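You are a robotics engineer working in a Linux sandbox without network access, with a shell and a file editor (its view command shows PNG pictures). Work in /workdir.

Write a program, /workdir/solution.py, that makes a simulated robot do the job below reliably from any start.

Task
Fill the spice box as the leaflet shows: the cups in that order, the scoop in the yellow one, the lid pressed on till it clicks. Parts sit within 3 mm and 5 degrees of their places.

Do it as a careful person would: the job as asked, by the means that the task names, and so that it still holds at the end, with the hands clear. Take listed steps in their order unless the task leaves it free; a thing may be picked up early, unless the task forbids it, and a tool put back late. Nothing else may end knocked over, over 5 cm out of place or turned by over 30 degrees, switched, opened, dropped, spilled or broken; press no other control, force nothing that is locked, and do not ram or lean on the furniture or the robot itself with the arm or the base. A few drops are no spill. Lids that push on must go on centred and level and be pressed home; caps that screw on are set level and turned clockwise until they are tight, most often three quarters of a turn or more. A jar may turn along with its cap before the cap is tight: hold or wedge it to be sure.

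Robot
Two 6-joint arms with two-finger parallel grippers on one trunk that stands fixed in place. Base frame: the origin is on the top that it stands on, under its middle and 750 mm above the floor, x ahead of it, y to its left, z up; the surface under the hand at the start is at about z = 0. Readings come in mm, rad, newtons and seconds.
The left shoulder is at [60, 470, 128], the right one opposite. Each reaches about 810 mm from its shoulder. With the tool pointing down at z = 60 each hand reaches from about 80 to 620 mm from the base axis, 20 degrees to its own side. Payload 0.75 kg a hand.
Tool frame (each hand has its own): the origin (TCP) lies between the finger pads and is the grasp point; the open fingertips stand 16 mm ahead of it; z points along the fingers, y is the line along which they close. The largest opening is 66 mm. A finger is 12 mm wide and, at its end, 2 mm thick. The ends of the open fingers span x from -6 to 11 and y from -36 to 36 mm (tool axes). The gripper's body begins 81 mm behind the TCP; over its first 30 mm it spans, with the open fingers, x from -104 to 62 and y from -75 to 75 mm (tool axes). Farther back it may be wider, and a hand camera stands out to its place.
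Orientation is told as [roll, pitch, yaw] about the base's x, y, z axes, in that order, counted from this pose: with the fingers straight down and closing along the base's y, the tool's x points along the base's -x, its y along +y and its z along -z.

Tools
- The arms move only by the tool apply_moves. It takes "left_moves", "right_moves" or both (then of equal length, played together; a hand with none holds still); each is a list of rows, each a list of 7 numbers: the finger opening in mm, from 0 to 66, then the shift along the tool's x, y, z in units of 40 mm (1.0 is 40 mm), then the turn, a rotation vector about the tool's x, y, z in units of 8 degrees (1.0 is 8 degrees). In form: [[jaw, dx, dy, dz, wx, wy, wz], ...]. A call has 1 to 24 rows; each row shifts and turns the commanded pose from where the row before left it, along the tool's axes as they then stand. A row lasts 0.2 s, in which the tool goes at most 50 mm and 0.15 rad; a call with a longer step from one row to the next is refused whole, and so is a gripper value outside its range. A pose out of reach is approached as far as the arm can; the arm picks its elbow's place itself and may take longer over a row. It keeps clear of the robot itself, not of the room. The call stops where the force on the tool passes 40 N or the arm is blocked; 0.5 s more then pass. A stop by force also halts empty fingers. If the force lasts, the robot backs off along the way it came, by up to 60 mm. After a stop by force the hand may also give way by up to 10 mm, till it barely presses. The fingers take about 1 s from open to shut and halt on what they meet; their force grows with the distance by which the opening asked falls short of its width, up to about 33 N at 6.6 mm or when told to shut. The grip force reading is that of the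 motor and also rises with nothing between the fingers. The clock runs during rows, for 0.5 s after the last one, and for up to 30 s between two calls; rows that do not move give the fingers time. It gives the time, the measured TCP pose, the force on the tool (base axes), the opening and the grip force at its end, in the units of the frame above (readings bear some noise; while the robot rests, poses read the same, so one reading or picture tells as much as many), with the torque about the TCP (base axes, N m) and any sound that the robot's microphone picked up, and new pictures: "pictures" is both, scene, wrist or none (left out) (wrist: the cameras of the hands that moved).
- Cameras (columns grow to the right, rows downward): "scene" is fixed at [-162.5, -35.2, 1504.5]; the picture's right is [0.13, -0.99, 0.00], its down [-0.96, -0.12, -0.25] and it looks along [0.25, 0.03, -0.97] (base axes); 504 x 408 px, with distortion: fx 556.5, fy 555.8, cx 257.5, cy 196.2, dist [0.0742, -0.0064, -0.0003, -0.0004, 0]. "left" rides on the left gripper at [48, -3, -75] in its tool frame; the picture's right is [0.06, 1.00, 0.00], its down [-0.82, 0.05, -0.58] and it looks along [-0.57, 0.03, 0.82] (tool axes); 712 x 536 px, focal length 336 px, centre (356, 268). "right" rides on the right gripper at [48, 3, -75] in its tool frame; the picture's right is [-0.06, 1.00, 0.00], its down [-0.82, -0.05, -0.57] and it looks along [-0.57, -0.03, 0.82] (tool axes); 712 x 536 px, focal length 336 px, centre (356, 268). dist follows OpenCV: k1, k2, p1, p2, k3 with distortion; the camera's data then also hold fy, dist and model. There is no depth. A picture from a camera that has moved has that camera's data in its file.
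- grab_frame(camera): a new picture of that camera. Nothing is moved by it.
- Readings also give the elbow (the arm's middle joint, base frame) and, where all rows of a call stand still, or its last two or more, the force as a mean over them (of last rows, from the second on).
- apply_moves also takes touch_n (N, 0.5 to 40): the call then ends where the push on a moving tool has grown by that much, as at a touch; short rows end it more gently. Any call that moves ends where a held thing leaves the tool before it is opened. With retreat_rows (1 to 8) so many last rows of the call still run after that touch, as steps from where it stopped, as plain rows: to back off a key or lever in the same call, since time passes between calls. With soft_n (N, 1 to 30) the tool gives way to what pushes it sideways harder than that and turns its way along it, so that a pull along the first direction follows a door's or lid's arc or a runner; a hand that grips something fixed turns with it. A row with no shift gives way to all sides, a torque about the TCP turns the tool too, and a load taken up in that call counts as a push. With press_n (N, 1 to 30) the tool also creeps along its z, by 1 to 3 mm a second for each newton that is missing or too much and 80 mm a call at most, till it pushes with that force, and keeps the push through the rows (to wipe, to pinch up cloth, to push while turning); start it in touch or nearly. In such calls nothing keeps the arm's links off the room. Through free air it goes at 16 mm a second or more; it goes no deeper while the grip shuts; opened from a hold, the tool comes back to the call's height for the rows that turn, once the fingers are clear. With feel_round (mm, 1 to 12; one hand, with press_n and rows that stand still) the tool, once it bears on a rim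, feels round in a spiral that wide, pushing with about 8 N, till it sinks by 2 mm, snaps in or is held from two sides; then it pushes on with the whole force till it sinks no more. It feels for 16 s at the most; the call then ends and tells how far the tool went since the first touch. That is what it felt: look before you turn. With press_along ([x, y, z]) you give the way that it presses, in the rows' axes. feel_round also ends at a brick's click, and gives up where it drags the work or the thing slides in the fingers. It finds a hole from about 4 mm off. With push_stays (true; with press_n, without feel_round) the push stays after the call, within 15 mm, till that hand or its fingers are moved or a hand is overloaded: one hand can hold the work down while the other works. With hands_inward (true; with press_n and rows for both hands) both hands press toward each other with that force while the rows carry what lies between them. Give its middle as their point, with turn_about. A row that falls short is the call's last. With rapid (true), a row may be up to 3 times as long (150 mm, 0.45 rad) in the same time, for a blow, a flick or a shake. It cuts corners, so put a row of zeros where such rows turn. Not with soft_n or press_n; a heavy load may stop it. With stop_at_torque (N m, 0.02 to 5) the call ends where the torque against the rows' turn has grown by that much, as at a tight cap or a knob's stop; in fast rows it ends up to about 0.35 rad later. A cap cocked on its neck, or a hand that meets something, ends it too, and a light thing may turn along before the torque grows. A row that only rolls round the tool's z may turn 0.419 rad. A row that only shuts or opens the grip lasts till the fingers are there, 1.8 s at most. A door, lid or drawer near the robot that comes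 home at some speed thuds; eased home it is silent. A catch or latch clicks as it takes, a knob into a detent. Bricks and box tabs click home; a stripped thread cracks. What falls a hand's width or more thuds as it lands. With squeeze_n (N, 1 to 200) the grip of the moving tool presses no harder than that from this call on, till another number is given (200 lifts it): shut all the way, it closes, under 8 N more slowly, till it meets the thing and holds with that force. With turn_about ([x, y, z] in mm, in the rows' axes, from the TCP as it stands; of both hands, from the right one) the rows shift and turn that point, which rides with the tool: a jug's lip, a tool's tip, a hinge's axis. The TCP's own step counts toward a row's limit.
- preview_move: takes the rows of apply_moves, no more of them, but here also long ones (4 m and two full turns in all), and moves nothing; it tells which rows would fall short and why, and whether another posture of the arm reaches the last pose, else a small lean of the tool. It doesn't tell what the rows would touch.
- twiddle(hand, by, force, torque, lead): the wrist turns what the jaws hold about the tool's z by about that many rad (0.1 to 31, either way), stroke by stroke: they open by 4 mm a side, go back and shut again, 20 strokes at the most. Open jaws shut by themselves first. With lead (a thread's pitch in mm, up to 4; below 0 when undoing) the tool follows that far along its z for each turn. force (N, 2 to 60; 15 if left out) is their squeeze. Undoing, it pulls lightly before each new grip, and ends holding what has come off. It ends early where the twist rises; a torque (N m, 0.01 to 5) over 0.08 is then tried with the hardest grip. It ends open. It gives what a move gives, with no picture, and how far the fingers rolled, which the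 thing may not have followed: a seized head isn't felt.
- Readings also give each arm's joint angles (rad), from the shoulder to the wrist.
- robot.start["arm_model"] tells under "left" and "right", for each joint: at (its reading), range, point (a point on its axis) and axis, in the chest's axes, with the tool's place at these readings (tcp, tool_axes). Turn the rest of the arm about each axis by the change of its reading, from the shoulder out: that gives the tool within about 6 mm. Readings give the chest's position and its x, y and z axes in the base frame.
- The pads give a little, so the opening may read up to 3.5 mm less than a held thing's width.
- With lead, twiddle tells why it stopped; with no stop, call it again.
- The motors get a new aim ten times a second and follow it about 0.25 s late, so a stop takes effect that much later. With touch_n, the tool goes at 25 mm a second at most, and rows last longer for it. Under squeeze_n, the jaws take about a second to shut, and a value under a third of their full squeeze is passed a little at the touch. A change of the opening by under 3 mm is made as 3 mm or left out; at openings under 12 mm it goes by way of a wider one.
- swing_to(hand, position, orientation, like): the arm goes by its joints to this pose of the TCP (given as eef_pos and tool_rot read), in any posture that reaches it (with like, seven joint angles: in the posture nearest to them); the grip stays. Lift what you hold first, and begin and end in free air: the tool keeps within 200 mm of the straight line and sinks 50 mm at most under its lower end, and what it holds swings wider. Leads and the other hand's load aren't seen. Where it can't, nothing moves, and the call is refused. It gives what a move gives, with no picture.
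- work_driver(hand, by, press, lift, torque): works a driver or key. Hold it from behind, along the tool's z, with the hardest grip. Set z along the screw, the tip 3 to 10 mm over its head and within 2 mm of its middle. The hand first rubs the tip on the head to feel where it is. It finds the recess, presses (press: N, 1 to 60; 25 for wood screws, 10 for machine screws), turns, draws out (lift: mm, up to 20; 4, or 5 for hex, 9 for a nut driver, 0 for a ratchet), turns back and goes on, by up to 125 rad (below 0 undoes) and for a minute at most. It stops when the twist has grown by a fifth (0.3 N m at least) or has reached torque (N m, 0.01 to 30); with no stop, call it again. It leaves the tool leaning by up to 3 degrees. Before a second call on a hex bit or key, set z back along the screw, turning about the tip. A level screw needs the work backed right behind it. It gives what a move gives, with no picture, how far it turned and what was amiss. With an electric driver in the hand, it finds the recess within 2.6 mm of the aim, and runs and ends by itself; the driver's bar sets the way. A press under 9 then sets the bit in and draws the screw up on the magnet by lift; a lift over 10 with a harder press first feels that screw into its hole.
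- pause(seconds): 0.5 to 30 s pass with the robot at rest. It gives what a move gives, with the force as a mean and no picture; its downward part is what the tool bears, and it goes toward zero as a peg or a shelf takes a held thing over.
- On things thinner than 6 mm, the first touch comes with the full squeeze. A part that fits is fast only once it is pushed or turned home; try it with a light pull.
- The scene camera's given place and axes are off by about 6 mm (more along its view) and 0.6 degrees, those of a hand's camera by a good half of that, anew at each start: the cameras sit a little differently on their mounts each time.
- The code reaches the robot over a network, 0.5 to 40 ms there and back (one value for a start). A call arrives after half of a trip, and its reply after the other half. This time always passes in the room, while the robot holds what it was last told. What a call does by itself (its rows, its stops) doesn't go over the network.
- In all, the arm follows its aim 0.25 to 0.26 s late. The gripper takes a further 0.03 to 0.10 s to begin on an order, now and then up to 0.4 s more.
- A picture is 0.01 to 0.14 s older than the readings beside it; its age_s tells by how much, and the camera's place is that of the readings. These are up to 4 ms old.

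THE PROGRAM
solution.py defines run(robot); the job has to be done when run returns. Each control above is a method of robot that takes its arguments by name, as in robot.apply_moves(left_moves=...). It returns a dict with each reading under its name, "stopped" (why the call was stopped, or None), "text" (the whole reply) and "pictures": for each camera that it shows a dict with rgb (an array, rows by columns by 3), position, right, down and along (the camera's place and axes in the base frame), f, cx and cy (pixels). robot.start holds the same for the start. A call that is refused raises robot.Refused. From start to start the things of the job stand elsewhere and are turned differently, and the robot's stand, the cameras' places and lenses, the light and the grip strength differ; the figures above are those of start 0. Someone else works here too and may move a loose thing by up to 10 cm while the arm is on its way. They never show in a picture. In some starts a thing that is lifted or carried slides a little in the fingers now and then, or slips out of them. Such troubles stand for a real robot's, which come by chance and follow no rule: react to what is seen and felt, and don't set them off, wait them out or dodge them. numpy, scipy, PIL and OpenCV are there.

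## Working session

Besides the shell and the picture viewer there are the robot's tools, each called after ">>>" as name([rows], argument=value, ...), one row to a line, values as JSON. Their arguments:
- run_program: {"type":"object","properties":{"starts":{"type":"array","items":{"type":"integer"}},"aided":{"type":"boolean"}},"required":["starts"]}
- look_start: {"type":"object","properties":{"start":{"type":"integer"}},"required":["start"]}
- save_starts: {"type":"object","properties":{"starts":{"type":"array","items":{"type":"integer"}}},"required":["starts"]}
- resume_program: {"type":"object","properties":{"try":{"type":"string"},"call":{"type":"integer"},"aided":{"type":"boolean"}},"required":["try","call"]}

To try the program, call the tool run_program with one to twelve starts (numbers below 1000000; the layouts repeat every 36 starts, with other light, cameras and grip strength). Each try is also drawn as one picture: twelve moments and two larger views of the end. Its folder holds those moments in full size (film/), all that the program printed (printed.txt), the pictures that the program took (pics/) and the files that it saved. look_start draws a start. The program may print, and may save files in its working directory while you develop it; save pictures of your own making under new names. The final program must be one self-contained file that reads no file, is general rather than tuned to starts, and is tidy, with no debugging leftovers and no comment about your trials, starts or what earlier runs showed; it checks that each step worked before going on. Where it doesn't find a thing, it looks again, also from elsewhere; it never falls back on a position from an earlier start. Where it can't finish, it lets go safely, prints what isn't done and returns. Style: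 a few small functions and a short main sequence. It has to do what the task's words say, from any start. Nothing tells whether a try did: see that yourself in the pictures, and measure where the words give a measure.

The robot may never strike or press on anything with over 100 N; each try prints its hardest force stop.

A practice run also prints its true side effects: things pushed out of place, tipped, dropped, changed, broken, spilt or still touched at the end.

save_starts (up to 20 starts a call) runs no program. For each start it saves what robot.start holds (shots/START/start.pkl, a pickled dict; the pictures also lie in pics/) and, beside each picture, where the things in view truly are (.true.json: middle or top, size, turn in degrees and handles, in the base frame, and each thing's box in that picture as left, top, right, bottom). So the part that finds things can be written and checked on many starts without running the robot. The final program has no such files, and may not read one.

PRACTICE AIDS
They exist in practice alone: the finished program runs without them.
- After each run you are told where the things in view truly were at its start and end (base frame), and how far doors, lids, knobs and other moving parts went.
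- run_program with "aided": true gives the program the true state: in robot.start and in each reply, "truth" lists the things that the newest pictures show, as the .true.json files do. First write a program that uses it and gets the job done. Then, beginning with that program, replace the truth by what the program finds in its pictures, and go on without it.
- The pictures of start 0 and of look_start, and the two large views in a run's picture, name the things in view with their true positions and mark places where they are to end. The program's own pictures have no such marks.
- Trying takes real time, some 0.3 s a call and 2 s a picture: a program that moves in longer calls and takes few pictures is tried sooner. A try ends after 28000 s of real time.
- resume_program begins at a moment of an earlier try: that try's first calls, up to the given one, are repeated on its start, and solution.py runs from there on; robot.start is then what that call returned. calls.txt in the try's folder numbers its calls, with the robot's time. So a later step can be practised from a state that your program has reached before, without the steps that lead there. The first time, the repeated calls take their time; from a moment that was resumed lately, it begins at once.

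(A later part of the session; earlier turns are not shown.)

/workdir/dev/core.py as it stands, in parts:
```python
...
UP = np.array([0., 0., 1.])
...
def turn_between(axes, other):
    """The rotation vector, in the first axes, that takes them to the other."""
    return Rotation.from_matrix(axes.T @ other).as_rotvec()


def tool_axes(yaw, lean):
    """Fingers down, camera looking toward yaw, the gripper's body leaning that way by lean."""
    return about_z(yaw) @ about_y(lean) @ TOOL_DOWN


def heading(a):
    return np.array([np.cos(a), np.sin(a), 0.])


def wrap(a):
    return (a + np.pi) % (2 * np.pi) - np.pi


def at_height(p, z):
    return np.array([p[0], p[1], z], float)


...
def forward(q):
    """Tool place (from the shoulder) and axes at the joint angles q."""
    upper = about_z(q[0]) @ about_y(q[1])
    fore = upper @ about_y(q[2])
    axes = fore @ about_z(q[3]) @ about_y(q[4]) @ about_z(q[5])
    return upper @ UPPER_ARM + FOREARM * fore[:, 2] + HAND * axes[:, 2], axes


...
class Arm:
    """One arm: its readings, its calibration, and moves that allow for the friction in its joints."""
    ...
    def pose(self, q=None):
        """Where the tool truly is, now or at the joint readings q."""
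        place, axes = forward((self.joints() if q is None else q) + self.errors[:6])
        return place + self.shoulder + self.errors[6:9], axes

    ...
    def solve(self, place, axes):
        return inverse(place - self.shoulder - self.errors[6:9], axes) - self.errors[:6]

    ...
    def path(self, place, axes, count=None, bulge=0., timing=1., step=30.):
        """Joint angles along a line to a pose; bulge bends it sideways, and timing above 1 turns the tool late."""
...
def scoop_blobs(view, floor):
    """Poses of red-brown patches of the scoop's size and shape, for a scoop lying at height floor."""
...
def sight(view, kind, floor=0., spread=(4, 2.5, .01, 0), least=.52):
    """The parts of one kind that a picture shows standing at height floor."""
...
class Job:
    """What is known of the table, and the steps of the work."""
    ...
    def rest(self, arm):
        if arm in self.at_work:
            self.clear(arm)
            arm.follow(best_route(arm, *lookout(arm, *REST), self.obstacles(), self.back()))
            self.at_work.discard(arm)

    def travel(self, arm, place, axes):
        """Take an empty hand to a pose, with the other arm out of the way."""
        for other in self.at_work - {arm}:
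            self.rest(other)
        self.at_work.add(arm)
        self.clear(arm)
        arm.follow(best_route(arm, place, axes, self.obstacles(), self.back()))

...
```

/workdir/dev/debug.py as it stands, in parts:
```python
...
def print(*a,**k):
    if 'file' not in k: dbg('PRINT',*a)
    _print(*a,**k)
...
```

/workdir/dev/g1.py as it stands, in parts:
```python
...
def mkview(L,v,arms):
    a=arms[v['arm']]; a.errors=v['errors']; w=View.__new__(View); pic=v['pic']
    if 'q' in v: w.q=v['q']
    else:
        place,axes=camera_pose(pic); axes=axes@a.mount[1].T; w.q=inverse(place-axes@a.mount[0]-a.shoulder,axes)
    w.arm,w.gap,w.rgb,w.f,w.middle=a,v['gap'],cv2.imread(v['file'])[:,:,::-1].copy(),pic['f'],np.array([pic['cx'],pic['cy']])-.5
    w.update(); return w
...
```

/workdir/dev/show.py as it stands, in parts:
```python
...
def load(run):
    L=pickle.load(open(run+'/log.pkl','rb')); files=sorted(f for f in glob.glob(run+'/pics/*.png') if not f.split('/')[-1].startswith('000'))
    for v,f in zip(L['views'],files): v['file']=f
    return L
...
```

```bash
cd /workdir && grep -A22 "PRINT scoop" runs/018_start33/out.txt | tail -18 | cut -c1-160; grep -A2 calibrate runs/018_start33/out.txt | tail -2; grep -h -E "grip \(0, 20\) gap [0-9]\." runs/01[68]*/out.txt | cut -c1-120;  python3 - <<'E'
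import sys; sys.path.insert(0,'/workdir/dev')
from g1 import *
run='018_start29'; L=load('/workdir/runs/'+run); arms={n:Arm(types.SimpleNamespace(start=L['start']),n) for n in('left','right')}
for v in L['views'][64:76]:
    w=mkview(L,v,arms); print(v['n'],w.place.round(),[(s.pose.place.round().tolist(),round(s.match.score,2)) for s in sight(w,'scoop',31,least=0)],len(list(scoop_blobs(w,31))))
L=load('/workdir/runs/018_start33'); print([(v['n'],v['truth']['scoop']['centre'],v['truth']['scoop']['yaw']) for v in L['views'][55:60]])
E
```

```text
 572 #361    follow  l 29 [387.  441.4 247.8] e [-1.8  0.1 -2.2] x [ -2   8 -16   4  10  -4] ++--+- F [-8.4, -0.1, -5.4]
 579 #363    follow  r 21 [203.7 -76.8 251.2] e [-1.4 -0.5  1.2] x [-1  5 -3  4 -2  1] ++--+- F [-3.5, -10.3, -6.0]
 580 #365    look view 57 right
 580 #365    note scoo[-4.   1.3] yaw -147.8/-148.0
 580 #365   plan scoop cost 1.5 right lean 12 flip False yaws [-148.  -90.] from [ 148. -157.    0.] to [304.  75.  31.]
 580 #365   > approach scoop
 584 #366    follow  r 11 [ 139.2 -162.5  112.6] e [ 0.4 -0.8  2.6] x [ 3  5  3 -1 -3  0] +-+--- F [2.0, 10.2, 1.0]
 585 #368    look view 58 right
 585 #368    note scoo[-4.7  0.8] yaw -147.9/-148.0
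 588 #369    follow  r 9 [ 136.4 -162.4   44.3] e [0.6 1.4 1.8] x [-4  7 -2 -1  3  3] +++--+ F [-1.2, -0.9, 4.3]
 590 #371    look view 59 right
 590 #371    note scoo[-4.6  0.7] yaw -147.9/-148.0
 592 #372    grip (24.0,) gap 23.8 0.1 [ 136.8 -163.    43.7] F [-1.4, -0.6, 2.6]
 593 #373    follow ~ r 2 [ 138.1 -162.9   36.6] e [ 0.6 -0.3  0.9] x [ 0  5  4 -7 -5 14] +++--+ F [-0.4, 1.0, 4.8]
 594 #374    follow ~ r 2 [ 138.3 -163.9   28.4] e [-0.4 -0.7 -0.2] x [-1  5  1  2 -3  2] +++--+ F [2.2, 0.8, 5.2]
 595 #375    follow ~ r 2 [ 137.2 -163.1   21.4] e [0.3 0.6 0.9] x [-4  8  1  4 -3 -7] +++--+ F [-0.1, 1.7, 5.8]
 596 #376    follow ~ r 2 [ 136.8 -163.4   18.2] e [-0.2  0.9  0.2] x [-4 11 -1 -3 -1 -2] +++--+ F [0.1, 2.0, 4.8]
 596 #376    glide True miss [-1.  -0.1  0.2] tilt [ 0.1  0.2 -0.3]
      left [0.06 0.06 0.44 0.58 1.45 2.18] [ 0.2 -0.1  0.5 -0.  -5.   0.5] [0.07 0.03 0.06] 
      right [ 0.26  0.08 -0.09  0.55  0.59  3.33] [-0.2  0.1 -0.1 -0.1 -4.2 -0.8] [-0.1   0.13  0.07]
 581 #366    grip (0, 20) gap 6.9 24.7 [ 195.4 -291.2   18.2] F [1.2, 1.6, 3.9]
 595 #377    grip (0, 20) gap 7.2 19.9 [ 158.2 -251.8   16.5] F [-0.9, -2.2, 0.7]
 666 #455    grip (0, 20) gap 6.8 28.3 [ 138.1 -156.5   16.5] F [0.4, 2.4, 5.8]
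 571 #369    grip (0, 20) gap 6.9 25.3 [ 206.2 -180.6   16.1] F [-1.7, -2.3, 3.4]
 572 #354   grip (0, 20) gap 6.9 28.5 [ 194.2 -291.    16.7] F [-3.6, -4.3, 0.5]
 556 #372   grip (0, 20) gap 7.0 20.6 [452.  -84.2  19.1] F [-11.0, -10.6, -0.5]
 539 #350   grip (0, 20) gap 7.0 23.0 [  42.  -115.6   16.7] F [1.1, -0.7, 4.9]
 604 #404   grip (0, 20) gap 7.0 22.5 [ 251.1 -424.2   16.7] F [3.9, -0.6, 11.3]
 533 #337   grip (0, 20) gap 7.0 27.9 [212.   25.   16.1] F [2.2, -1.6, 5.1]
 559 #356   grip (0, 20) gap 0.0 9.7 [165.7 -73.2  17.3] F [-3.0, 15.5, -0.3]
 598 #377   grip (0, 20) gap 7.0 22.4 [ 136.9 -163.8   17.3] F [-2.3, -2.2, 6.2]
421 [319. -85. 180.] [([318.0, -31.0, 31.0], np.float64(0.36))] 1
424 [ 397. -201.  322.] [] 0
428 [ 131. -120.  346.] [([318.0, -32.0, 31.0], np.float64(0.41))] 1
431 [ 273. -183.  345.] [] 1
435 [128. 115. 346.] [([319.0, -32.0, 31.0], np.float64(0.56))] 1
439 [394. 203. 322.] [] 0
445 [251. -84. 321.] [] 0
451 [250.  88. 323.] [] 0
455 [273. 177. 347.] [] 0
460 [ 231. -247.  345.] [] 0
464 [ 191. -225.  347.] [([318.0, -31.0, 31.0], np.float64(0.35))] 2
467 [  76. -193.  346.] [] 0
[(347, [179.0, -71.0, 5.0], -138.0), (350, [179.0, -71.0, 5.0], -138.0), (365, [152.0, -158.0, 5.0], -148.0), (368, [152.0, -158.0, 5.0], -148.0), (371, [152.0, -158.0, 5.0], -148.0)]
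```

```bash
cd /workdir && cp dev/core.py solution.py && cat >> solution.py <<'E'


def run(robot):
    import pickle
    job = Job(robot); arm = job.arms[1]
    job.rest(job.arms[0])
    rng = np.random.default_rng(1); out = []
    job.travel(arm, np.array([160., -260., 200.]), tool_axes(np.radians(64), 0))
    p0, R0 = forward(arm.aim); p0 = p0 + arm.shoulder
    def row(p, R, p1, R1):
        return [24., *((p1 - p) @ R / 40), *(np.degrees(turn_between(R, R1)) / 8)]
    for k in range(700):
        if k < 200:
            tips = np.array([[121, -350, 2.], [101.5, -344.7, 2.]][k % 2]); yaw = np.radians(-16 + 18 * (k // 2 % 20)); lean = np.radians([0, 12, 24, 33, 42][k // 40])
        else:
            tips = at_height(arm.shoulder, rng.choice([2., 29.])) + rng.uniform(115, 200) * heading(np.radians(rng.uniform(20, 105)))
            yaw = rng.uniform(-np.pi, np.pi); lean = np.radians(rng.choice([0, 12, 24, 36]))
        R = tool_axes(yaw, lean); p = tips - 16 * R[:, 2]
        if abs(arm.solve(p, R)[5]) > 2.9: continue
        pm = p + 90 * UP; Rm = tool_axes(np.radians(64) + wrap(yaw - np.radians(64)) / 2, 0)
        rows = [row(p0, R0, p0, Rm), row(p0, Rm, pm, R), row(pm, R, p, R)]
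        try:
            r = robot.preview_move(right_moves=np.array(rows).tolist()); out.append((tips, yaw, lean, r['text']))
        except robot.Refused as e:
            out.append((tips, yaw, lean, 'REFUSED ' + str(e)))
    pickle.dump(out, open('prev.pkl', 'wb'))
E
python3 - <<'E'
import pickle
s=pickle.load(open('/workdir/shots/31/start.pkl','rb')); print([j['range'] for j in s['arm_model']['right']['joints']] if 'joints' in s['arm_model']['right'] else s['arm_model']['right'])
E
```

```text
{'at': [0.86621, 0.07418, 0.0, 1.28997, 0.0, 1.79018, 0.86394], 'range': [[-3.05433, 3.05433], [-1.81514, 1.22173], [0.0, 0.0], [0.03491, 3.10669], [-3.05433, 3.05433], [-1.8326, 2.19911], [-3.05433, 3.05433]], 'point': [[60.0, -470.0, -48.0], [60.0, -470.0, 0.0], [60.0, -470.0, 0.0], [112.9, -407.8, 294.8], [239.7, -258.7, 335.8], [303.1, -184.1, 356.3], [302.2, -185.1, 251.6]], 'axis': [[0.0, 0.0, 1.0], [-0.7619, 0.6477, 0.0], [0.0, 0.0, 0.0], [-0.7619, 0.6477, 0.0], [0.634, 0.7457, 0.2052], [-0.7619, 0.6477, 0.0], [-0.0082, -0.0097, -0.9999]], 'slides': [False, False, False, False, False, False, False], 'tcp': [301.5, -186.1, 156.6], 'tool_axes': [[-1.0, -0.0014, 0.0074], [-0.0015, 1.0, -0.0097], [-0.0074, -0.0097, -0.9999]]}
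```

>>> run_program(starts=[31], aided=true)

```text
start 31: the program ran to its end; ended at 30 s after 684 calls; force stops 0; side effects: none; picture: runs/019_start31/film.png
truly, at the start (base frame, mm): turmeric cup middle [144.0, -81.0, 20.0], turned 120.0 degrees; chilli cup middle [90.0, 313.0, 20.0], turned -45.0 degrees; salt cup middle [194.0, -245.0, 20.0], turned -83.0 degrees; cardamom cup middle [158.0, 182.0, 20.0], turned -142.0 degrees; lentil cup middle [444.0, 261.0, 20.0], turned -158.0 degrees; mustard cup middle [157.0, 21.0, 20.0], turned 19.0 degrees; cumin cup middle [258.0, 145.0, 20.0], turned -179.0 degrees; spice scoop middle [113.0, -348.0, 5.0], turned -16.0 degrees; spice box lid middle [366.0, -233.0, 18.0], turned -90.0 degrees; spice box middle [310.0, -25.0, 23.0], turned -90.0 degrees; spice box leaflet middle [584.0, -25.0, 133.0], turned -90.0 degrees; pan lid middle [570.0, 435.0, 106.0], turned -94.0 degrees; clear tub middle [570.0, 435.0, 50.0], turned -94.0 degrees
truly, at the end (base frame, mm): turmeric cup middle [144.0, -81.0, 20.0], turned 120.0 degrees; chilli cup middle [90.0, 313.0, 20.0], turned -45.0 degrees; salt cup middle [194.0, -245.0, 20.0], turned -83.0 degrees; cardamom cup middle [158.0, 182.0, 20.0], turned -142.0 degrees; lentil cup middle [444.0, 261.0, 20.0], turned -158.0 degrees; mustard cup middle [157.0, 21.0, 20.0], turned 19.0 degrees; cumin cup middle [258.0, 145.0, 20.0], turned -179.0 degrees; spice scoop middle [113.0, -348.0, 5.0], turned -16.0 degrees; spice box lid middle [366.0, -233.0, 18.0], turned -90.0 degrees; pan lid middle [570.0, 435.0, 106.0], turned -94.0 degrees; clear tub middle [570.0, 435.0, 50.0], turned -94.0 degrees; spice box middle [310.0, -25.0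, 23.0], turned -90.0 degrees; rice tin middle [231.0, -540.0, 23.0], turned -90.0 degrees; stew tin middle [361.0, -550.0, 23.0], turned -90.0 degrees
```

```bash
cd /workdir; ls; wc -l src/*; cat src/p1_head.py src/p2_arm.py
```

```text
__pycache__
dev
pics
runs
shots
solution.py
src
start0
  108 src/p1_head.py
  164 src/p2_arm.py
  291 src/p3_view.py
   92 src/p4_plan.py
  433 src/p5_job.py
 1088 total
"""Fill the spice box as its leaflet shows, then press the lid on.

The hand cameras survey the table; the rims seen in those pictures also calibrate both arms.
Each part is then found again, picked, lined up with the box by eye, set down and inspected.
Lengths are in mm, angles in rad, and places in the robot's base frame.
"""
from collections import namedtuple
from itertools import product

import cv2
import numpy as np
from scipy.spatial.transform import Rotation

UP = np.array([0., 0., 1.])
TOOL_DOWN = np.diag([-1., 1., -1.])

# The leaflet: the cups in their order, each with its bearing (degrees) from the box's middle.
SLOTS = {'turmeric': None, 'cardamom': -120, 'salt': -60, 'chilli': 0, 'cumin': 60, 'mustard': 120, 'lentil': 180}
RING_RADIUS = 57.25
SCOOP_YAW = -np.pi / 2
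SEAT = {'cup': 4., 'scoop': 31., 'lid': 34.}      # height of a part's foot in the filled box

# Circular edges of each kind of part, as (radius, half width, height above its foot).
RIMS = {'cup': [(27., .75, 40.)], 'box': [(87.3, .75, 45.3)], 'lid': [(92.25, 0., 14.3), (78., 0., 14.3)]}
SIZE = {'cup': (28., 40.), 'box': (89., 46.), 'lid': (92.5, 36.), 'scoop': (23., 10.)}      # radius, height

# Colour of each spice against the steel top: log red/green, log green/blue, log brightness.
SPICES = {'turmeric': (.32, .98, -.1), 'cardamom': (-.12, .54, -.1), 'salt': (.02, .02, 0.), 'chilli': (.86, .08, -.8),
          'cumin': (.26, .32, -.4), 'mustard': (.06, -.01, -1.), 'lentil': (.58, .55, -.3)}

Pose = namedtuple('Pose', 'place yaw')      # place of a part's foot; yaw is None where any way round will do


class Trouble(Exception):
    """A step went wrong; it may be tried again."""


class Failure(Exception):
    """The job can't be finished."""


def kind_of(name):
    return 'cup' if name in SLOTS else name


# ---------------------------------------------------------------- geometry

def about_z(a):
    return np.array([[np.cos(a), -np.sin(a), 0], [np.sin(a), np.cos(a), 0], [0, 0, 1]])


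def about_y(a):
    return np.array([[np.cos(a), 0, np.sin(a)], [0, 1, 0], [-np.sin(a), 0, np.cos(a)]])


def turn(vector):
    return cv2.Rodrigues(np.asarray(vector, float))[0]


def turn_between(axes, other):
    """The rotation vector, in the first axes, that takes them to the other."""
    return Rotation.from_matrix(axes.T @ other).as_rotvec()


def tool_axes(yaw, lean):
    """Fingers down, camera looking toward yaw, the gripper's body leaning that way by lean."""
    return about_z(yaw) @ about_y(lean) @ TOOL_DOWN


def heading(a):
    return np.array([np.cos(a), np.sin(a), 0.])


def wrap(a):
    return (a + np.pi) % (2 * np.pi) - np.pi


def at_height(p, z):
    return np.array([p[0], p[1], z], float)


def apart(p, q):
    return np.hypot(p[0] - q[0], p[1] - q[1])


UPPER_ARM, FOREARM, HAND = np.array([59.55, 0., 300.]), 300., 199.7


def forward(q):
    """Tool place (from the shoulder) and axes at the joint angles q."""
    upper = about_z(q[0]) @ about_y(q[1])
    fore = upper @ about_y(q[2])
    axes = fore @ about_z(q[3]) @ about_y(q[4]) @ about_z(q[5])
    return upper @ UPPER_ARM + FOREARM * fore[:, 2] + HAND * axes[:, 2], axes


def inverse(place, axes):
    """Joint angles, elbow up, for a tool place (from the shoulder) and axes."""
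    wrist = place - HAND * axes[:, 2]
    length, crank = np.linalg.norm(UPPER_ARM), np.arctan2(UPPER_ARM[0], UPPER_ARM[2])
    bend = np.arccos(np.clip((wrist @ wrist - length ** 2 - FOREARM ** 2) / (2 * length * FOREARM), -1, 1))
    waist = np.arctan2(wrist[1], wrist[0])
    shoulder = (np.arctan2(np.hypot(*wrist[:2]), wrist[2]) - crank
                - np.arctan2(FOREARM * np.sin(bend), length + FOREARM * np.cos(bend)))
    rest = (about_z(waist) @ about_y(shoulder + bend + crank)).T @ axes
    return np.array([waist, shoulder, bend + crank, np.arctan2(rest[1, 2], rest[0, 2]),
                     np.arccos(np.clip(rest[2, 2], -1, 1)), np.arctan2(rest[2, 1], -rest[2, 0])])

# ---------------------------------------------------------------- arms

def lead(q, way):
    """How far the command has to be ahead of the joints for them to go this way against weight and friction."""
    reach = np.hypot(*forward(q)[0][:2])
    sag, friction = np.array([[0, -4 - .048 * reach, -3, 0, 0, 0], [2.5, 6 + .028 * reach, 4, 2, 2, 2]]) / 1e3
    return sag + friction * way


class Arm:
    """One arm: its readings, its calibration, and moves that allow for the friction in its joints."""

    def __init__(self, robot, name):
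        self.robot, self.name, self.reading = robot, name, robot.start
        self.side = 1 if name == 'left' else -1
        self.shoulder = np.array([60., 470. * self.side, 128.])
        self.errors = np.zeros(15)
        (place, axes), (eye, eye_axes) = self.read_pose(), camera_pose(robot.start['pictures'][name])
        self.mount = axes.T @ (eye - place), axes.T @ eye_axes
        self.aim, self.aim_sure = self.joints(), False      # the joints' command
        self.way = np.zeros(6)                              # which way each joint was last sent
        self.opening, self.held_width, self.heard = 66., None, ''

    def read(self, key):
        return self.reading[f'{self.name}_{key}']

    def read_pose(self):
        return np.array(self.read('eef_pos')), Rotation.from_euler('xyz', self.read('tool_rot')).as_matrix() @ TOOL_DOWN

    def joints(self):
        """The joint readings, refined by the pose reading."""
        q = np.delete(self.read('joint angles'), 2) * [-self.side, 1, 1, -self.side, 1, -self.side]
        (place, axes), (read_place, read_axes) = forward(q), self.read_pose()

        def change(other_place, other_axes):
            return np.r_[(other_place - place) / .12, turn_between(axes, other_axes) / 6e-4]

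        jacobian = np.array([change(*forward(q + step)) * 1e4 for step in np.eye(6) / 1e4])
        return q + np.linalg.solve(jacobian @ jacobian.T + np.eye(6) / 4.5e-4 ** 2,
                                   jacobian @ change(read_place - self.shoulder, read_axes))

    def pose(self, q=None):
        """Where the tool truly is, now or at the joint readings q."""
        place, axes = forward((self.joints() if q is None else q) + self.errors[:6])
        return place + self.shoulder + self.errors[6:9], axes

    def point(self, ahead, q=None):
        """Where a point given in tool axes is."""
        place, axes = self.pose(q)
        return place + axes @ ahead

    def solve(self, place, axes):
        return inverse(place - self.shoulder - self.errors[6:9], axes) - self.errors[:6]

    def camera(self, q, errors):
        place, axes = forward(q + errors[:6])
        eye = place + self.shoulder + errors[6:9] + axes @ (self.mount[0] + errors[9:12])
        return eye, axes @ turn(errors[12:]) @ self.mount[1]

    def look(self):
        self.reading = self.robot.pause(seconds=.5)
        return View(self, self.robot.grab_frame(camera=self.name)['pictures'][self.name])

    def rows(self, aim):
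        """Rows that take the command to the joint angles aim."""
        (start, axes), (end, end_axes) = forward(self.aim), forward(aim)
        self.aim, spin = aim, turn_between(axes, end_axes)
        n = int(max(np.linalg.norm(end - start) / 49, np.linalg.norm(spin) / .148)) + 1
        return [[self.opening, *(end - start) @ axes @ turn(spin * k / n) / (40 * n), *np.degrees(spin) / (8 * n)]
                for k in range(n)]

    def play(self, rows, wait=1, **options):
        """Run rows; raises Trouble at a stop or when the held part is gone."""
        rows = np.array(rows + [[self.opening] + [0] * 6] * wait, float).tolist()
        for first in range(0, len(rows), 24):
            self.reading = self.robot.apply_moves(**{f'{self.name}_moves': rows[first:first + 24]}, **options)
            self.heard += str(self.reading.get('heard') or '')
            lost = self.held_width is not None and self.read('finger_gap') < self.held_width - 3.5
            if self.reading['stopped'] or lost or any('out of reach' in key for key in self.reading):
                self.aim, self.aim_sure = self.joints(), False
                self.held_width = None if lost or 'left the tool' in str(self.reading['stopped']) else self.held_width
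                raise Trouble(self.reading['stopped'] or ('the part slipped out' if lost else 'out of reach'))

    def follow(self, path, insist=False):
        """Go through the joint angles of path; with insist, the command keeps what it was ahead beyond the usual."""
        q, rows = self.joints(), []
        extra = (self.aim - q - lead(q, self.way)) * insist
        for goal in path:
            way = np.where(np.abs(goal - q) > 5e-4, np.sign(goal - q), self.way)
            extra[1] *= way[1] == self.way[1]
            q, self.way = goal, way
            rows += self.rows(goal + lead(goal, way) + extra)
        self.play(rows)

    def path(self, place, axes, count=None, bulge=0., timing=1., step=30.):
        """Joint angles along a line to a pose; bulge bends it sideways, and timing above 1 turns the tool late."""
        here, start, end = self.pose()[0], self.joints(), self.solve(place, axes)
        way = place - here
        count = count or int(1.4 * max((np.linalg.norm(way) + abs(bulge)) / step, np.abs(end - start).max() / .14)) + 2
        aside = np.cross(UP, way) / (np.hypot(*way[:2]) + 1e-6)
        path = []
        for done in np.sin(np.linspace(0, np.pi / 2, count + 1)[1:]) ** 2:
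            turned = done ** timing if timing >= 1 else 1 - (1 - done) ** (1 / timing)
            point = here + way * done + aside * bulge * np.sin(np.pi * done)
            path.append(self.solve(point, self.pose(start + (end - start) * turned)[1]))
        return path

    def move(self, place, axes, step=30.):
        self.follow(self.path(place, axes, step=step))

    def rise(self, height, step=15.):
        place, axes = self.pose()
        self.move(place + height * UP, axes, step)

    def glide(self, goal, axes, ahead=np.zeros(3), level=.7, high=1., step=8.):
        """Take the point ahead (tool axes) to goal in short, corrected steps; gives False if something is in the way.

        It goes down only while it is over the goal, and leaves small corrections to the elbow and the wrist.
        """
        for _ in range(10 + int(abs(goal[2] - self.point(ahead)[2]) / step * 2)):
            q = self.joints()
            here = self.point(ahead, q)
            miss, pressed = goal - here, here[2] - self.point(ahead, self.aim - lead(q, self.way))[2]
            off = np.hypot(*miss[:2])
            if pressed > 7 and self.aim_sure:
                self.follow([q])
                break
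            if off < level and abs(miss[2]) < high:
                break
            miss[:2] *= off > level / 2
            miss[2] = np.clip(miss[2], -step * (off < 2 * level), step) * (abs(miss[2]) >= high)
            change = self.solve(here + miss - axes @ ahead, axes) - q
            change *= np.abs(change) > [.005, .012 * (change[1] * self.way[1] < 0), 9, 9, 9, .01]
            jacobian = np.array([self.point(ahead, q + joint) - here for joint in np.eye(6) / 1e3]).T * 1e3
            change[2:5] = np.linalg.solve(jacobian[:, 2:5], miss - jacobian @ change)
            self.follow([q + change / 2, q + change], insist=True)
        return self.point(ahead)[2] < goal[2] + 3 + high

    def press(self, force):
        """Lean down on what the tool touches, with about this force, by the shoulder and the elbow."""
        q = self.joints()
        here = self.pose(q)[0]
        levers = np.array([here[2] - self.pose(q + joint)[0][2] for joint in np.eye(6) / 1e3])
        self.way[1:3] = 1
        self.play(self.rows(q + lead(q, self.way) + force * levers * [0, 1 / 450, 1 / 220, 0, 0, 0]), 3)

    def grip(self, opening, squeeze=200):
        self.opening, self.held_width, self.heard = opening, None, ''
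        self.play([], 2, squeeze_n=squeeze)

    def renew_aim(self):
        """After a stop the command is only roughly known; this sets it outright. For free air only."""
        if self.aim_sure:
            return
        aim = self.joints() + lead(self.joints(), 0)
        place, axes = forward(aim)
        try:
            self.reading = self.robot.swing_to(
                hand=self.name, position=(place + self.shoulder).tolist(), like=self.read('joint angles'),
                orientation=Rotation.from_matrix(axes @ TOOL_DOWN).as_euler('xyz').tolist())
            self.aim, self.aim_sure = aim, True
        except self.robot.Refused:
            pass
```

```bash
cd /workdir; cat src/p3_view.py src/p4_plan.py
```

```text
# ---------------------------------------------------------------- pictures

# Outline of one finger as the hand camera sees it (tool axes, y from the pad).
FINGER = np.array([[-9, 0, -58], [-7, -.5, 17], [8, -.5, 17], [8, 4, 17], [17, 24, -30], [17, 150, -30], [-9, 150, -58]])
Outline = namedtuple('Outline', 'points across width')
Fit = namedtuple('Fit', 'place turned score seen pixels used weights')


class View:
    """A hand camera's picture, placed by its arm's present calibration."""

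    def __init__(self, arm, picture):
        self.arm, self.q, self.gap = arm, arm.joints(), arm.read('finger_gap')
        self.rgb, self.f, self.middle = picture['rgb'], picture['f'], np.array([picture['cx'], picture['cy']]) - .5
        self.update()

    def update(self):
        """Place the camera, and mark as free what the fingers don't cover."""
        self.place, self.axes = self.arm.camera(self.q, self.arm.errors)
        place, axes = self.arm.pose(self.q)
        free = np.ones(self.rgb.shape[:2], np.uint8)
        for side in (1, -1):
            finger = self.project(place + (FINGER + [0, self.gap / 2, 0]) * [1, side, 1] @ axes.T)
            cv2.fillPoly(free, [finger.astype(np.int32)], 0)
        self.free = cv2.erode(free, np.ones((7, 7)), borderValue=0)
        self.white = np.median(self.rgb[::4, ::4][self.free[::4, ::4] > 0], axis=0)

    def project(self, points):
        local = (points - self.place) @ self.axes
        return local[..., :2] / np.maximum(local[..., 2:], 1e-3) * self.f + self.middle

    def rays(self, pixels):
        return np.c_[(pixels - self.middle) / self.f, np.ones(len(pixels))]

    def sample(self, image, pixels, mode=cv2.INTER_LINEAR):
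        return cv2.remap(image, np.atleast_3d(pixels).reshape(len(pixels), -1, 2).astype(np.float32), None, mode)

    def shows(self, points):
        return self.sample(self.free, self.project(points), cv2.INTER_NEAREST).squeeze() > 0

    def hide(self, points):
        """Leave out what lies behind a solid with these corners."""
        cv2.fillConvexPoly(self.free, cv2.convexHull(self.project(points).clip(-1e4, 1e4).astype(np.int32)), 0)

    def tint(self, colours):
        """Colours in the terms of SPICES."""
        red, green, blue = np.moveaxis(np.log((colours + 8.) / (self.white + 8.)), -1, 0)
        return np.stack([red - green, green - blue, green], -1)

    def plan(self, centre, half, step):
        """The picture redrawn as a level square round centre: colours, places and what is in sight."""
        ticks = np.arange(-half, half + step / 2, step)
        places = centre + np.stack(np.meshgrid(ticks, ticks, 0., indexing='ij'), -1)[:, :, 0]
        steep = np.hypot(*(places - self.place)[..., :2].T).T < 2 * (self.place[2] - centre[2])
        return self.sample(self.rgb, self.project(places)).astype(np.float32), places, self.shows(places) & steep


def camera_pose(picture):
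    axes = Rotation.from_matrix(np.c_[picture['right'], picture['down'], picture['along']]).as_matrix()
    return np.array(picture['position'], float), axes


def outline(*parts):
    """Points round the rims of (kind, place) parts."""
    points, across, width = [], [], []
    for kind, place in parts:
        for radius, half, height in RIMS[kind]:
            out = np.array([heading(a) for a in np.linspace(0, 2 * np.pi, 48 if kind == 'cup' else 96, endpoint=False)])
            points.append(place + radius * out + height * UP)
            across.append(out)
            width.append(np.full(len(out), half))
    return Outline(np.vstack(points), np.vstack(across), np.concatenate(width))


def scoop_outline(yaw):
    """Points round the scoop's bowl and along its handle, which points toward yaw."""
    bowl = np.array([heading(a) for a in np.linspace(.7, 2 * np.pi - .7, 40)])
    sides = [([x, 4 * side, 7.5], [0, side, 0]) for x in np.linspace(1, 19, 14) for side in (1, -1)]
    points, across = np.array(sides + [([21.5, y, 7.5], [1, 0, 0]) for y in np.linspace(-2, 2, 8)]).transpose(1, 0, 2)
    points, across = np.vstack([[-12.5, 0, 10] + 10 * bowl, points]), np.vstack([bowl, across])
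    return Outline(points @ about_z(yaw).T, across @ about_z(yaw).T, np.zeros(len(points)))


def lookup(table, offsets):
    """Row by row, the table's value so many pixels from its middle (two columns a pixel)."""
    column = np.clip(2 * offsets + table.shape[1] // 2, 0, table.shape[1] - 1.001)
    low, rows = column.astype(int), np.arange(len(table))
    return table[rows, low] + (table[rows, low + 1] - table[rows, low]) * (column - low)


def rim_evidence(view, pixels, normals, half_width, reach):
    """For each pixel, how much the picture looks like a rim at each offset along its normal."""
    offsets = np.arange(-reach - 4, reach + 4.1, .5)
    lines = pixels[:, None] + normals[:, None] * offsets[:, None]
    beside = normals[:, None, ::-1] * [-1, 1]
    colours = sum(view.sample(view.rgb, lines + k * beside, cv2.INTER_CUBIC).astype(float) for k in range(-2, 3)) / 5
    slope = 2 * np.sqrt((np.gradient(colours, axis=1) ** 2).mean(-1))
    offsets = offsets[8:-8]
    inner, outer = (lookup(slope, offsets[:, None] + k * half_width).T for k in (-1, 1))
    sharp = np.sqrt(inner) + np.sqrt(outer) + 2 * (inner * outer) ** .25
    return offsets, (inner / (inner + 8) + outer / (outer + 8)) / 2, sharp


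def guesses(offsets, evidence, jacobian, prior):
    """The most promising moves of an outline, from random samples of the evidence's peaks."""
    smooth = cv2.GaussianBlur(evidence, (0, 1), offsets[-1] / 15 + .5)
    smooth -= cv2.blur(smooth, (21, 1))
    smooth[:, [0, -1]] = 0
    peaks = np.where((smooth > np.roll(smooth, 1, 1)) & (smooth >= np.roll(smooth, -1, 1)), smooth.clip(0), 0) ** 2 + 1e-12
    freedom = max(2, (np.abs(jacobian).max(0) > .5).sum())
    drawn = np.random.default_rng(0).choice(peaks.size, (600, freedom), p=peaks.ravel() / peaks.sum())
    rows, columns = np.unravel_index(drawn, peaks.shape)
    part = jacobian[rows].transpose(0, 2, 1)
    moves = np.linalg.solve(part @ jacobian[rows] + np.eye(len(prior)) / 2,
                            part @ offsets[columns][..., None] - prior[:, None] / 2)[..., 0]
    moves[0] = 0
    merit = lookup(smooth, moves @ jacobian.T).mean(1) - .002 * ((moves + prior) ** 2).sum(1)
    return moves[np.argsort(-merit)[:6]]


def polish(move, offsets, evidence, sharp, jacobian, prior):
    """Pull a guess onto the nearest rim points; gives its merit, the move, the points' offsets and weights."""
    rows = np.arange(len(sharp))
    for scale in (1.5, 1., 1.):
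        near = np.exp(-(offsets - (jacobian @ move)[:, None]) ** 2 / (8 * scale ** 2))
        k = np.argmax(sharp * near, 1).clip(2, len(offsets) - 3)
        k += np.sign(sharp[rows, k + 1] - sharp[rows, k - 1]).astype(int) * (
            np.maximum(sharp[rows, k + 1], sharp[rows, k - 1]) > sharp[rows, k])
        before, top, after = sharp[rows, k - 1], sharp[rows, k], sharp[rows, k + 1]
        found = offsets[k] + np.clip((after - before) / np.maximum(2 * top - after - before, 1e-6), -1, 1) / 4
        for _ in range(3):
            weights = evidence[rows, k] ** 2 / (1 + ((found - jacobian @ move) / (.4 * scale)) ** 2)
            move = np.linalg.solve(jacobian.T * weights @ jacobian + np.eye(len(move)) / 10,
                                   jacobian.T * weights @ found - prior / 10)
    agreed = evidence[rows, k] / (1 + ((found - jacobian @ move) / .7) ** 2)
    return agreed.mean() - .004 * ((move + prior) ** 2).sum(), move, found, weights


def fit(view, shape, place, spread, reach=8):
    """Match an outline near place; spread is how far it may shift (level, up), tip and turn."""
    spread, state = np.array(spread, float)[[0, 0, 1, 2, 2, 3]], np.zeros(6)
    pivot = shape.points.mean(0)

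    def drawn(state, nudge=0.):
        move = state * spread
        return view.project((shape.points + nudge - pivot) @ turn(move[3:]).T + pivot + place + move[:3])

    for window in (reach, 4):
        pixels = drawn(state)
        normals = (drawn(state, np.cross(UP, shape.across)) - pixels)[:, ::-1] * [1, -1]
        normals /= np.linalg.norm(normals, axis=1, keepdims=True) + 1e-9
        scale = np.abs(((drawn(state, shape.across) - pixels) * normals).sum(1))
        half_width = np.where(shape.width > 0, np.hypot(scale * shape.width, .6), 0).clip(0, 3.9)
        seen = view.sample(view.free, pixels, cv2.INTER_NEAREST).ravel() > 0
        if seen.sum() < 16:
            return Fit(place, np.zeros(3), 0., 0., None, None, None)
        jacobian = np.array([((drawn(state + d) - pixels) * normals).sum(1) * 1e3 for d in np.eye(6) / 1e3]).T[seen]
        offsets, evidence, sharp = rim_evidence(view, pixels[seen], normals[seen], half_width[seen], window)
        starts = guesses(offsets, evidence, jacobian, state) if window > 4 else [np.zeros(6)]
        score, move, found, weights = max((polish(m, offsets, evidence, sharp, jacobian, state) for m in starts),
                                          key=lambda result: result[0])
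        state = state + move
    shift, turned = np.split(state * spread, 2)
    return Fit(place + shift + pivot - turn(turned) @ pivot, turned, score, seen.mean(),
               pixels[seen] + normals[seen] * found[:, None], seen, np.sqrt(weights) * scale[seen])


def ring_peaks(view, kind, floor):
    """Places at height floor where the picture has edges like the rims of this kind of part."""
    height = floor + RIMS[kind][0][2]
    drop = view.place[2] - height
    step = drop / (190 if kind == 'cup' else 120)
    colours, places, seen = view.plan(at_height(view.place + .7 * drop * view.axes[:, 2], height), 1.4 * drop, step)
    colours = cv2.GaussianBlur(colours, (0, 0), .7)
    slope = np.gradient(colours, axis=0) + 1j * np.gradient(colours, axis=1)
    doubled = (slope ** 2).mean(-1)
    seen = cv2.erode(seen.astype(np.float32), np.ones((3, 3)))
    edges = doubled / (np.abs(doubled) + 12) * seen
    ticks = np.arange(-(RIMS[kind][0][0] // step) - 4, RIMS[kind][0][0] // step + 5) * step
    spoke = ticks[:, None] + 1j * ticks
    band = sum(np.exp(-((np.abs(spoke) - radius) / step) ** 2) for radius, _, _ in RIMS[kind])
    kernel = band / band.sum() * np.exp(2j * np.angle(spoke))
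    match = cv2.filter2D(edges.real, -1, kernel.real) + cv2.filter2D(edges.imag, -1, kernel.imag)
    match /= np.maximum(cv2.filter2D(seen, -1, np.abs(kernel), borderType=cv2.BORDER_CONSTANT), .6)
    peaks = (match == cv2.dilate(match, np.ones((21, 21)))) & (match > .2)
    return [at_height(p, floor) for p in places[peaks][np.argsort(-match[peaks])[:9 if kind == 'cup' else 2]]]


def spice_in(view, match):
    """The spice whose colour fills a matched rim, if any."""
    middle = view.project(match.place + 40 * UP)
    inside = middle + (match.pixels - middle) * np.linspace(.2, .8, 5)[:, None, None]
    tint = view.tint(np.median(view.sample(view.rgb, inside).reshape(-1, 3), axis=0))
    misfit = {name: np.linalg.norm((tint - colour) * [1, 1, .2]) for name, colour in SPICES.items()}
    name = min(misfit, key=misfit.get)
    return name if misfit[name] < .25 else None


def scoop_blobs(view, floor):
    """Poses of red-brown patches of the scoop's size and shape, for a scoop lying at height floor."""
    drop = view.place[2] - floor - 5
    step = drop / 300
    colours, places, seen = view.plan(at_height(view.place + .5 * drop * view.axes[:, 2], floor + 5), 1.2 * drop, step)
    tint = view.tint(cv2.GaussianBlur(colours, (0, 0), .8))
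    wood = (tint[..., 0] - .6 * tint[..., 1] > .12) & seen
    count, labels, stats, _ = cv2.connectedComponentsWithStats(wood.astype(np.uint8))
    for label in range(1, count):
        if not 330 < stats[label, cv2.CC_STAT_AREA] * step ** 2 < 950:
            continue
        points = places[labels == label][:, :2]
        axis = np.linalg.eigh(np.cov(points.T))[1][:, 1]
        along = (points - points.mean(0)) @ axis
        if (along ** 3).sum() < 0:
            axis, along = -axis, -along
        if 37 < np.ptp(along) < 56 and np.ptp(points @ [-axis[1], axis[0]]) < 32:
            middle = points.mean(0) + axis * (along.max() + along.min()) / 2
            yield Pose(at_height(middle, floor), np.arctan2(axis[1], axis[0]))


Sighting = namedtuple('Sighting', 'name pose view match')


def sight(view, kind, floor=0., spread=(4, 2.5, .01, 0), least=.52):
    """The parts of one kind that a picture shows standing at height floor."""
    if kind == 'scoop':
        for pose in scoop_blobs(view, floor):
            match = fit(view, scoop_outline(pose.yaw), pose.place, (1.5, .2, 0, .05), 5)
            if match.score > least and match.seen > .7:
                yield Sighting(kind, Pose(match.place, pose.yaw + match.turned[2]), view, match)
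        return
    for place in ring_peaks(view, kind, floor):
        match = fit(view, outline((kind, np.zeros(3))), place, spread, 7 if kind == 'cup' else 14)
        if match.score > least and match.seen > (.65 if kind == 'cup' else .5):
            name = spice_in(view, match) if kind == 'cup' else kind
            if name:
                yield Sighting(name, Pose(match.place, None), view, match)


def track(view, name, pose):
    """A part's pose, if the picture shows it close to where it is expected."""
    kind = kind_of(name)
    if kind == 'scoop':
        return next((s.pose for s in sight(view, kind, pose.place[2], least=.4) if apart(s.pose.place, pose.place) < 12), None)
    match = fit(view, outline((kind, np.zeros(3))), pose.place, (2, .7, 0, 0), 12)
    if match.score > .42 and match.seen > .45 and (kind != 'cup' or spice_in(view, match) == name):
        return Pose(match.place, pose.yaw)


def agreeing(sightings, name, within):
    """The best supported group of one part's sightings that lie close together."""
    own = [s for s in sightings if s.name == name]
    groups = [[s for s in own if apart(s.pose.place, seed.pose.place) < within] for seed in own]
    return max(groups, key=lambda group: sum(s.match.score - .45 for s in group), default=[])


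# ---------------------------------------------------------------- calibration

# What each of an arm's errors is expected to be within: joint zeros, base shift, camera shift, camera turn.
ERROR_SPREAD = np.array([.025, .008, .008, .05, .025, .05, 5, 5, 1.5, 3, 3, 3, .005, .005, .005])


def rim_misses(sighting, shape, errors, centre):
    """By how many pixels the rim points of a sighting miss the outline round centre."""
    view, match = sighting.view, sighting.match
    eye, axes = view.arm.camera(view.q, errors)
    rays, model = view.rays(match.pixels) @ axes.T, centre + shape.points[match.used]
    points = eye + rays * (model[:, 2:] - eye[2]) / rays[:, 2:]
    return ((points - model) * shape.across[match.used]).sum(1) * match.weights


def calibrate(arms, groups):
    """Set both arms' errors so that all sightings of each part agree with one rim standing on the table."""
    shapes = [outline((kind_of(group[0].name), np.zeros(3))) for group in groups]
    centres = [np.median([s.pose.place[:2] for s in group], axis=0) for group in groups]
    state = np.concatenate([arm.errors for arm in arms] + centres)
    prior = np.concatenate([ERROR_SPREAD ** -2] * 2 + [np.full(2 * len(groups), 1e-9)])
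    for scale in (30, 15, 8, 4, 2, 1, 1, 1):
        matrix, slope = np.diag(prior), prior * state
        for k, group in enumerate(groups):
            for sighting in group:
                own = np.r_[15 * arms.index(sighting.view.arm) + np.arange(15), 30 + 2 * k, 31 + 2 * k]
                misses, *shifted = [rim_misses(sighting, shapes[k], x[:15], at_height(x[15:], 0))
                                    for x in state[own] + 1e-5 * np.eye(18, 17, -1)]
                jacobian = (shifted - misses) * 1e5
                weight = 12 / len(misses) / (1 + (misses ** 2).mean() / scale ** 2) ** 2
                matrix[np.ix_(own, own)] += weight * jacobian @ jacobian.T
                slope[own] += weight * jacobian @ misses
        state -= np.linalg.solve(matrix, slope)
    arms[0].errors, arms[1].errors = state[:15], state[15:30]


# ---------------------------------------------------------------- planning

Grasp = namedtuple('Grasp', 'arm kind lean flip')
Plan = namedtuple('Plan', 'cost grasp pick_yaw put_yaw target')

# For each kind of grasp ('rim' is inside a cup): the opening on the way there and on the part,
# the height of the fingertips above the part's foot, and the squeeze in N.
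OPENING = {'cup': 66., 'scoop': 24., 'lid': 48., 'rim': 28.}
GRIP_WIDTH = {'cup': 54.6, 'scoop': 7.2, 'lid': 23., 'rim': 44.}
TIP_HEIGHT = {'cup': 29., 'scoop': 1.5, 'lid': 21.5, 'rim': 34.}
SQUEEZE = {'cup': 20, 'scoop': 20, 'lid': 200}
CARRY_HEIGHT = 66.      # of a carried part's foot
# The camera mast and the arms' bases, as upright cylinders (x, y, radius, height).
ROBOT = [(0, 0, 48, 70), (0, 0, 34, 2000), (60, 470, 108, 60), (60, -470, 108, 60), (60, 470, 65, 400), (60, -470, 65, 400)]


def grasp_pose(grasp, place, yaw):
    """The tool's pose on a part with its foot at place. Cups are held off centre, to clear their neighbours."""
    slant = np.tan(grasp.lean)
    ahead = {'cup': 3 if grasp.flip else -3 - 9 * slant, 'scoop': -8 if grasp.flip else 8, 'lid': -5 * slant, 'rim': 1}
    tips = place + ahead[grasp.kind] * heading(yaw) + (TIP_HEIGHT[grasp.kind] + 4 * slant) * UP
    axes = tool_axes(yaw, grasp.lean)
    return tips - 16 * axes[:, 2], axes


def hand_points(opening):
    """Corners of the fingers, the camera and the gripper's body, in tool axes."""
    pad = opening / 2
    half = [(x, pad + y, z) for y, z, xs in ((3, 16, (-7, 7)), (18, -8, (-10, 12)), (45, -28, (-15, 20))) for x in xs]
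    half += [(70, 20, -62)] + [(x, y, -81) for x in (-104, -50, 5, 62) for y in (0, 40, 75)]
    return np.array(half + [(x, -y, z) for x, y, z in half], float)


def strain(arm, place, axes, hand, obstacles, back):
    """How awkward a tool pose is: 0 with room to spare; above about 10 something is at its limit or touches."""
    q, points = arm.solve(place, axes), place + hand @ axes.T
    level = np.hypot(points[:, :1] - obstacles[:, 0], points[:, 1:2] - obstacles[:, 1]) - obstacles[:, 2]
    clearance = np.maximum(level, points[:, 2:] - obstacles[:, 3]).min()
    elbow_out = arm.side * np.sin(q[0]) * (300 * np.sin(q[1]) - 25)
    behind = (points[:, 0] - .577 * points[:, 2]).max() - max(back, place[0] - 10)      # toward the leaning leaflet
    stretch = np.linalg.norm(place - HAND * axes[:, 2] - arm.shoulder)
    excess = [(stretch - 580) / 5, (abs(q[5]) - 2.75) / .05, (q[4] - 2.) / .04, (.6 - q[4]) / .05,
              (elbow_out - 90) / 6, (20 - clearance) / 6, behind / 12]
    return (np.maximum(excess, 0) ** 2).sum() + 100 * (stretch > 599)


def best_yaw(grasp, pose, obstacles, back):
    """The least awkward way to stand on a part at pose and to lift it from there: (cost, yaw)."""
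    yaws = np.radians(np.arange(0, 360, 15)) if pose.yaw is None else [pose.yaw + grasp.flip]
    hand, choices = hand_points(OPENING[grasp.kind]), []
    for yaw in yaws:
        low = grasp_pose(grasp, pose.place, yaw)
        high = grasp_pose(grasp, at_height(pose.place, CARRY_HEIGHT), yaw)
        cost = max(strain(grasp.arm, *tool, hand, obstacles, back) for tool in (low, high))
        choices.append((cost + .05 * abs(grasp.arm.solve(*low)[5]), yaw))
    return min(choices)


def direct_plan(arms, kind, source, target, obstacles, back, lean_cost=6):
    """The best way for one arm to take a part from source to target, given the obstacles at each."""
    plans = []
    flips = (0,) if source.yaw is None and target.yaw is None else (0, np.pi)
    for arm, lean, flip in product(arms, np.radians([0, 12, 24]), flips):
        if max(apart(source.place, arm.shoulder), apart(target.place, arm.shoulder)) < 590 + HAND * np.sin(lean):
            grasp = Grasp(arm, kind, lean, flip)
            (pick, pick_yaw), (put, put_yaw) = (best_yaw(grasp, *end, back) for end in zip((source, target), obstacles))
            plans.append(Plan(pick + put + lean_cost * lean + .4 * flip * (kind == 'cup'), grasp, pick_yaw, put_yaw, target))
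    return min(plans, key=lambda plan: plan.cost, default=Plan(np.inf, None, 0, 0, target))


def free_spots(kind, obstacles, box):
    """Clear places on the table, between the robot and the leaflet, where a part may be parked."""
    room = SIZE[kind][0]
    for x, y in product(np.arange(60 + room, box[0] + 110 - room, 35), box[1] + np.arange(-315, 316, 35)):
        if (np.hypot(x - obstacles[:, 0], y - obstacles[:, 1]) - obstacles[:, 2]).min() > room + (15 if kind == 'lid' else 30):
            yield np.array([x, y, 0.])


def best_route(arm, place, axes, obstacles, back, load=None):
    """A path to a pose that keeps the hand clear, and a load of this radius from passing over things."""
    hand, routes = hand_points(66), []
    for bulge, timing in product((0, 40, -40, 90, -90), (1, 3, 1 / 3)):
        cost = abs(bulge) / 60 + .3 * (timing != 1)
        for q in arm.path(place, axes, 14, bulge, timing):
            point, its_axes = arm.pose(q)
            cost += strain(arm, point, its_axes, hand, obstacles, back) / 3
            if load:
                cost += (np.hypot(*(obstacles[:, :2] - point[:2]).T) < obstacles[:, 2] + load + 10).sum()
        routes.append((cost, bulge, timing))
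    return arm.path(place, axes, None, *min(routes)[1:])
```

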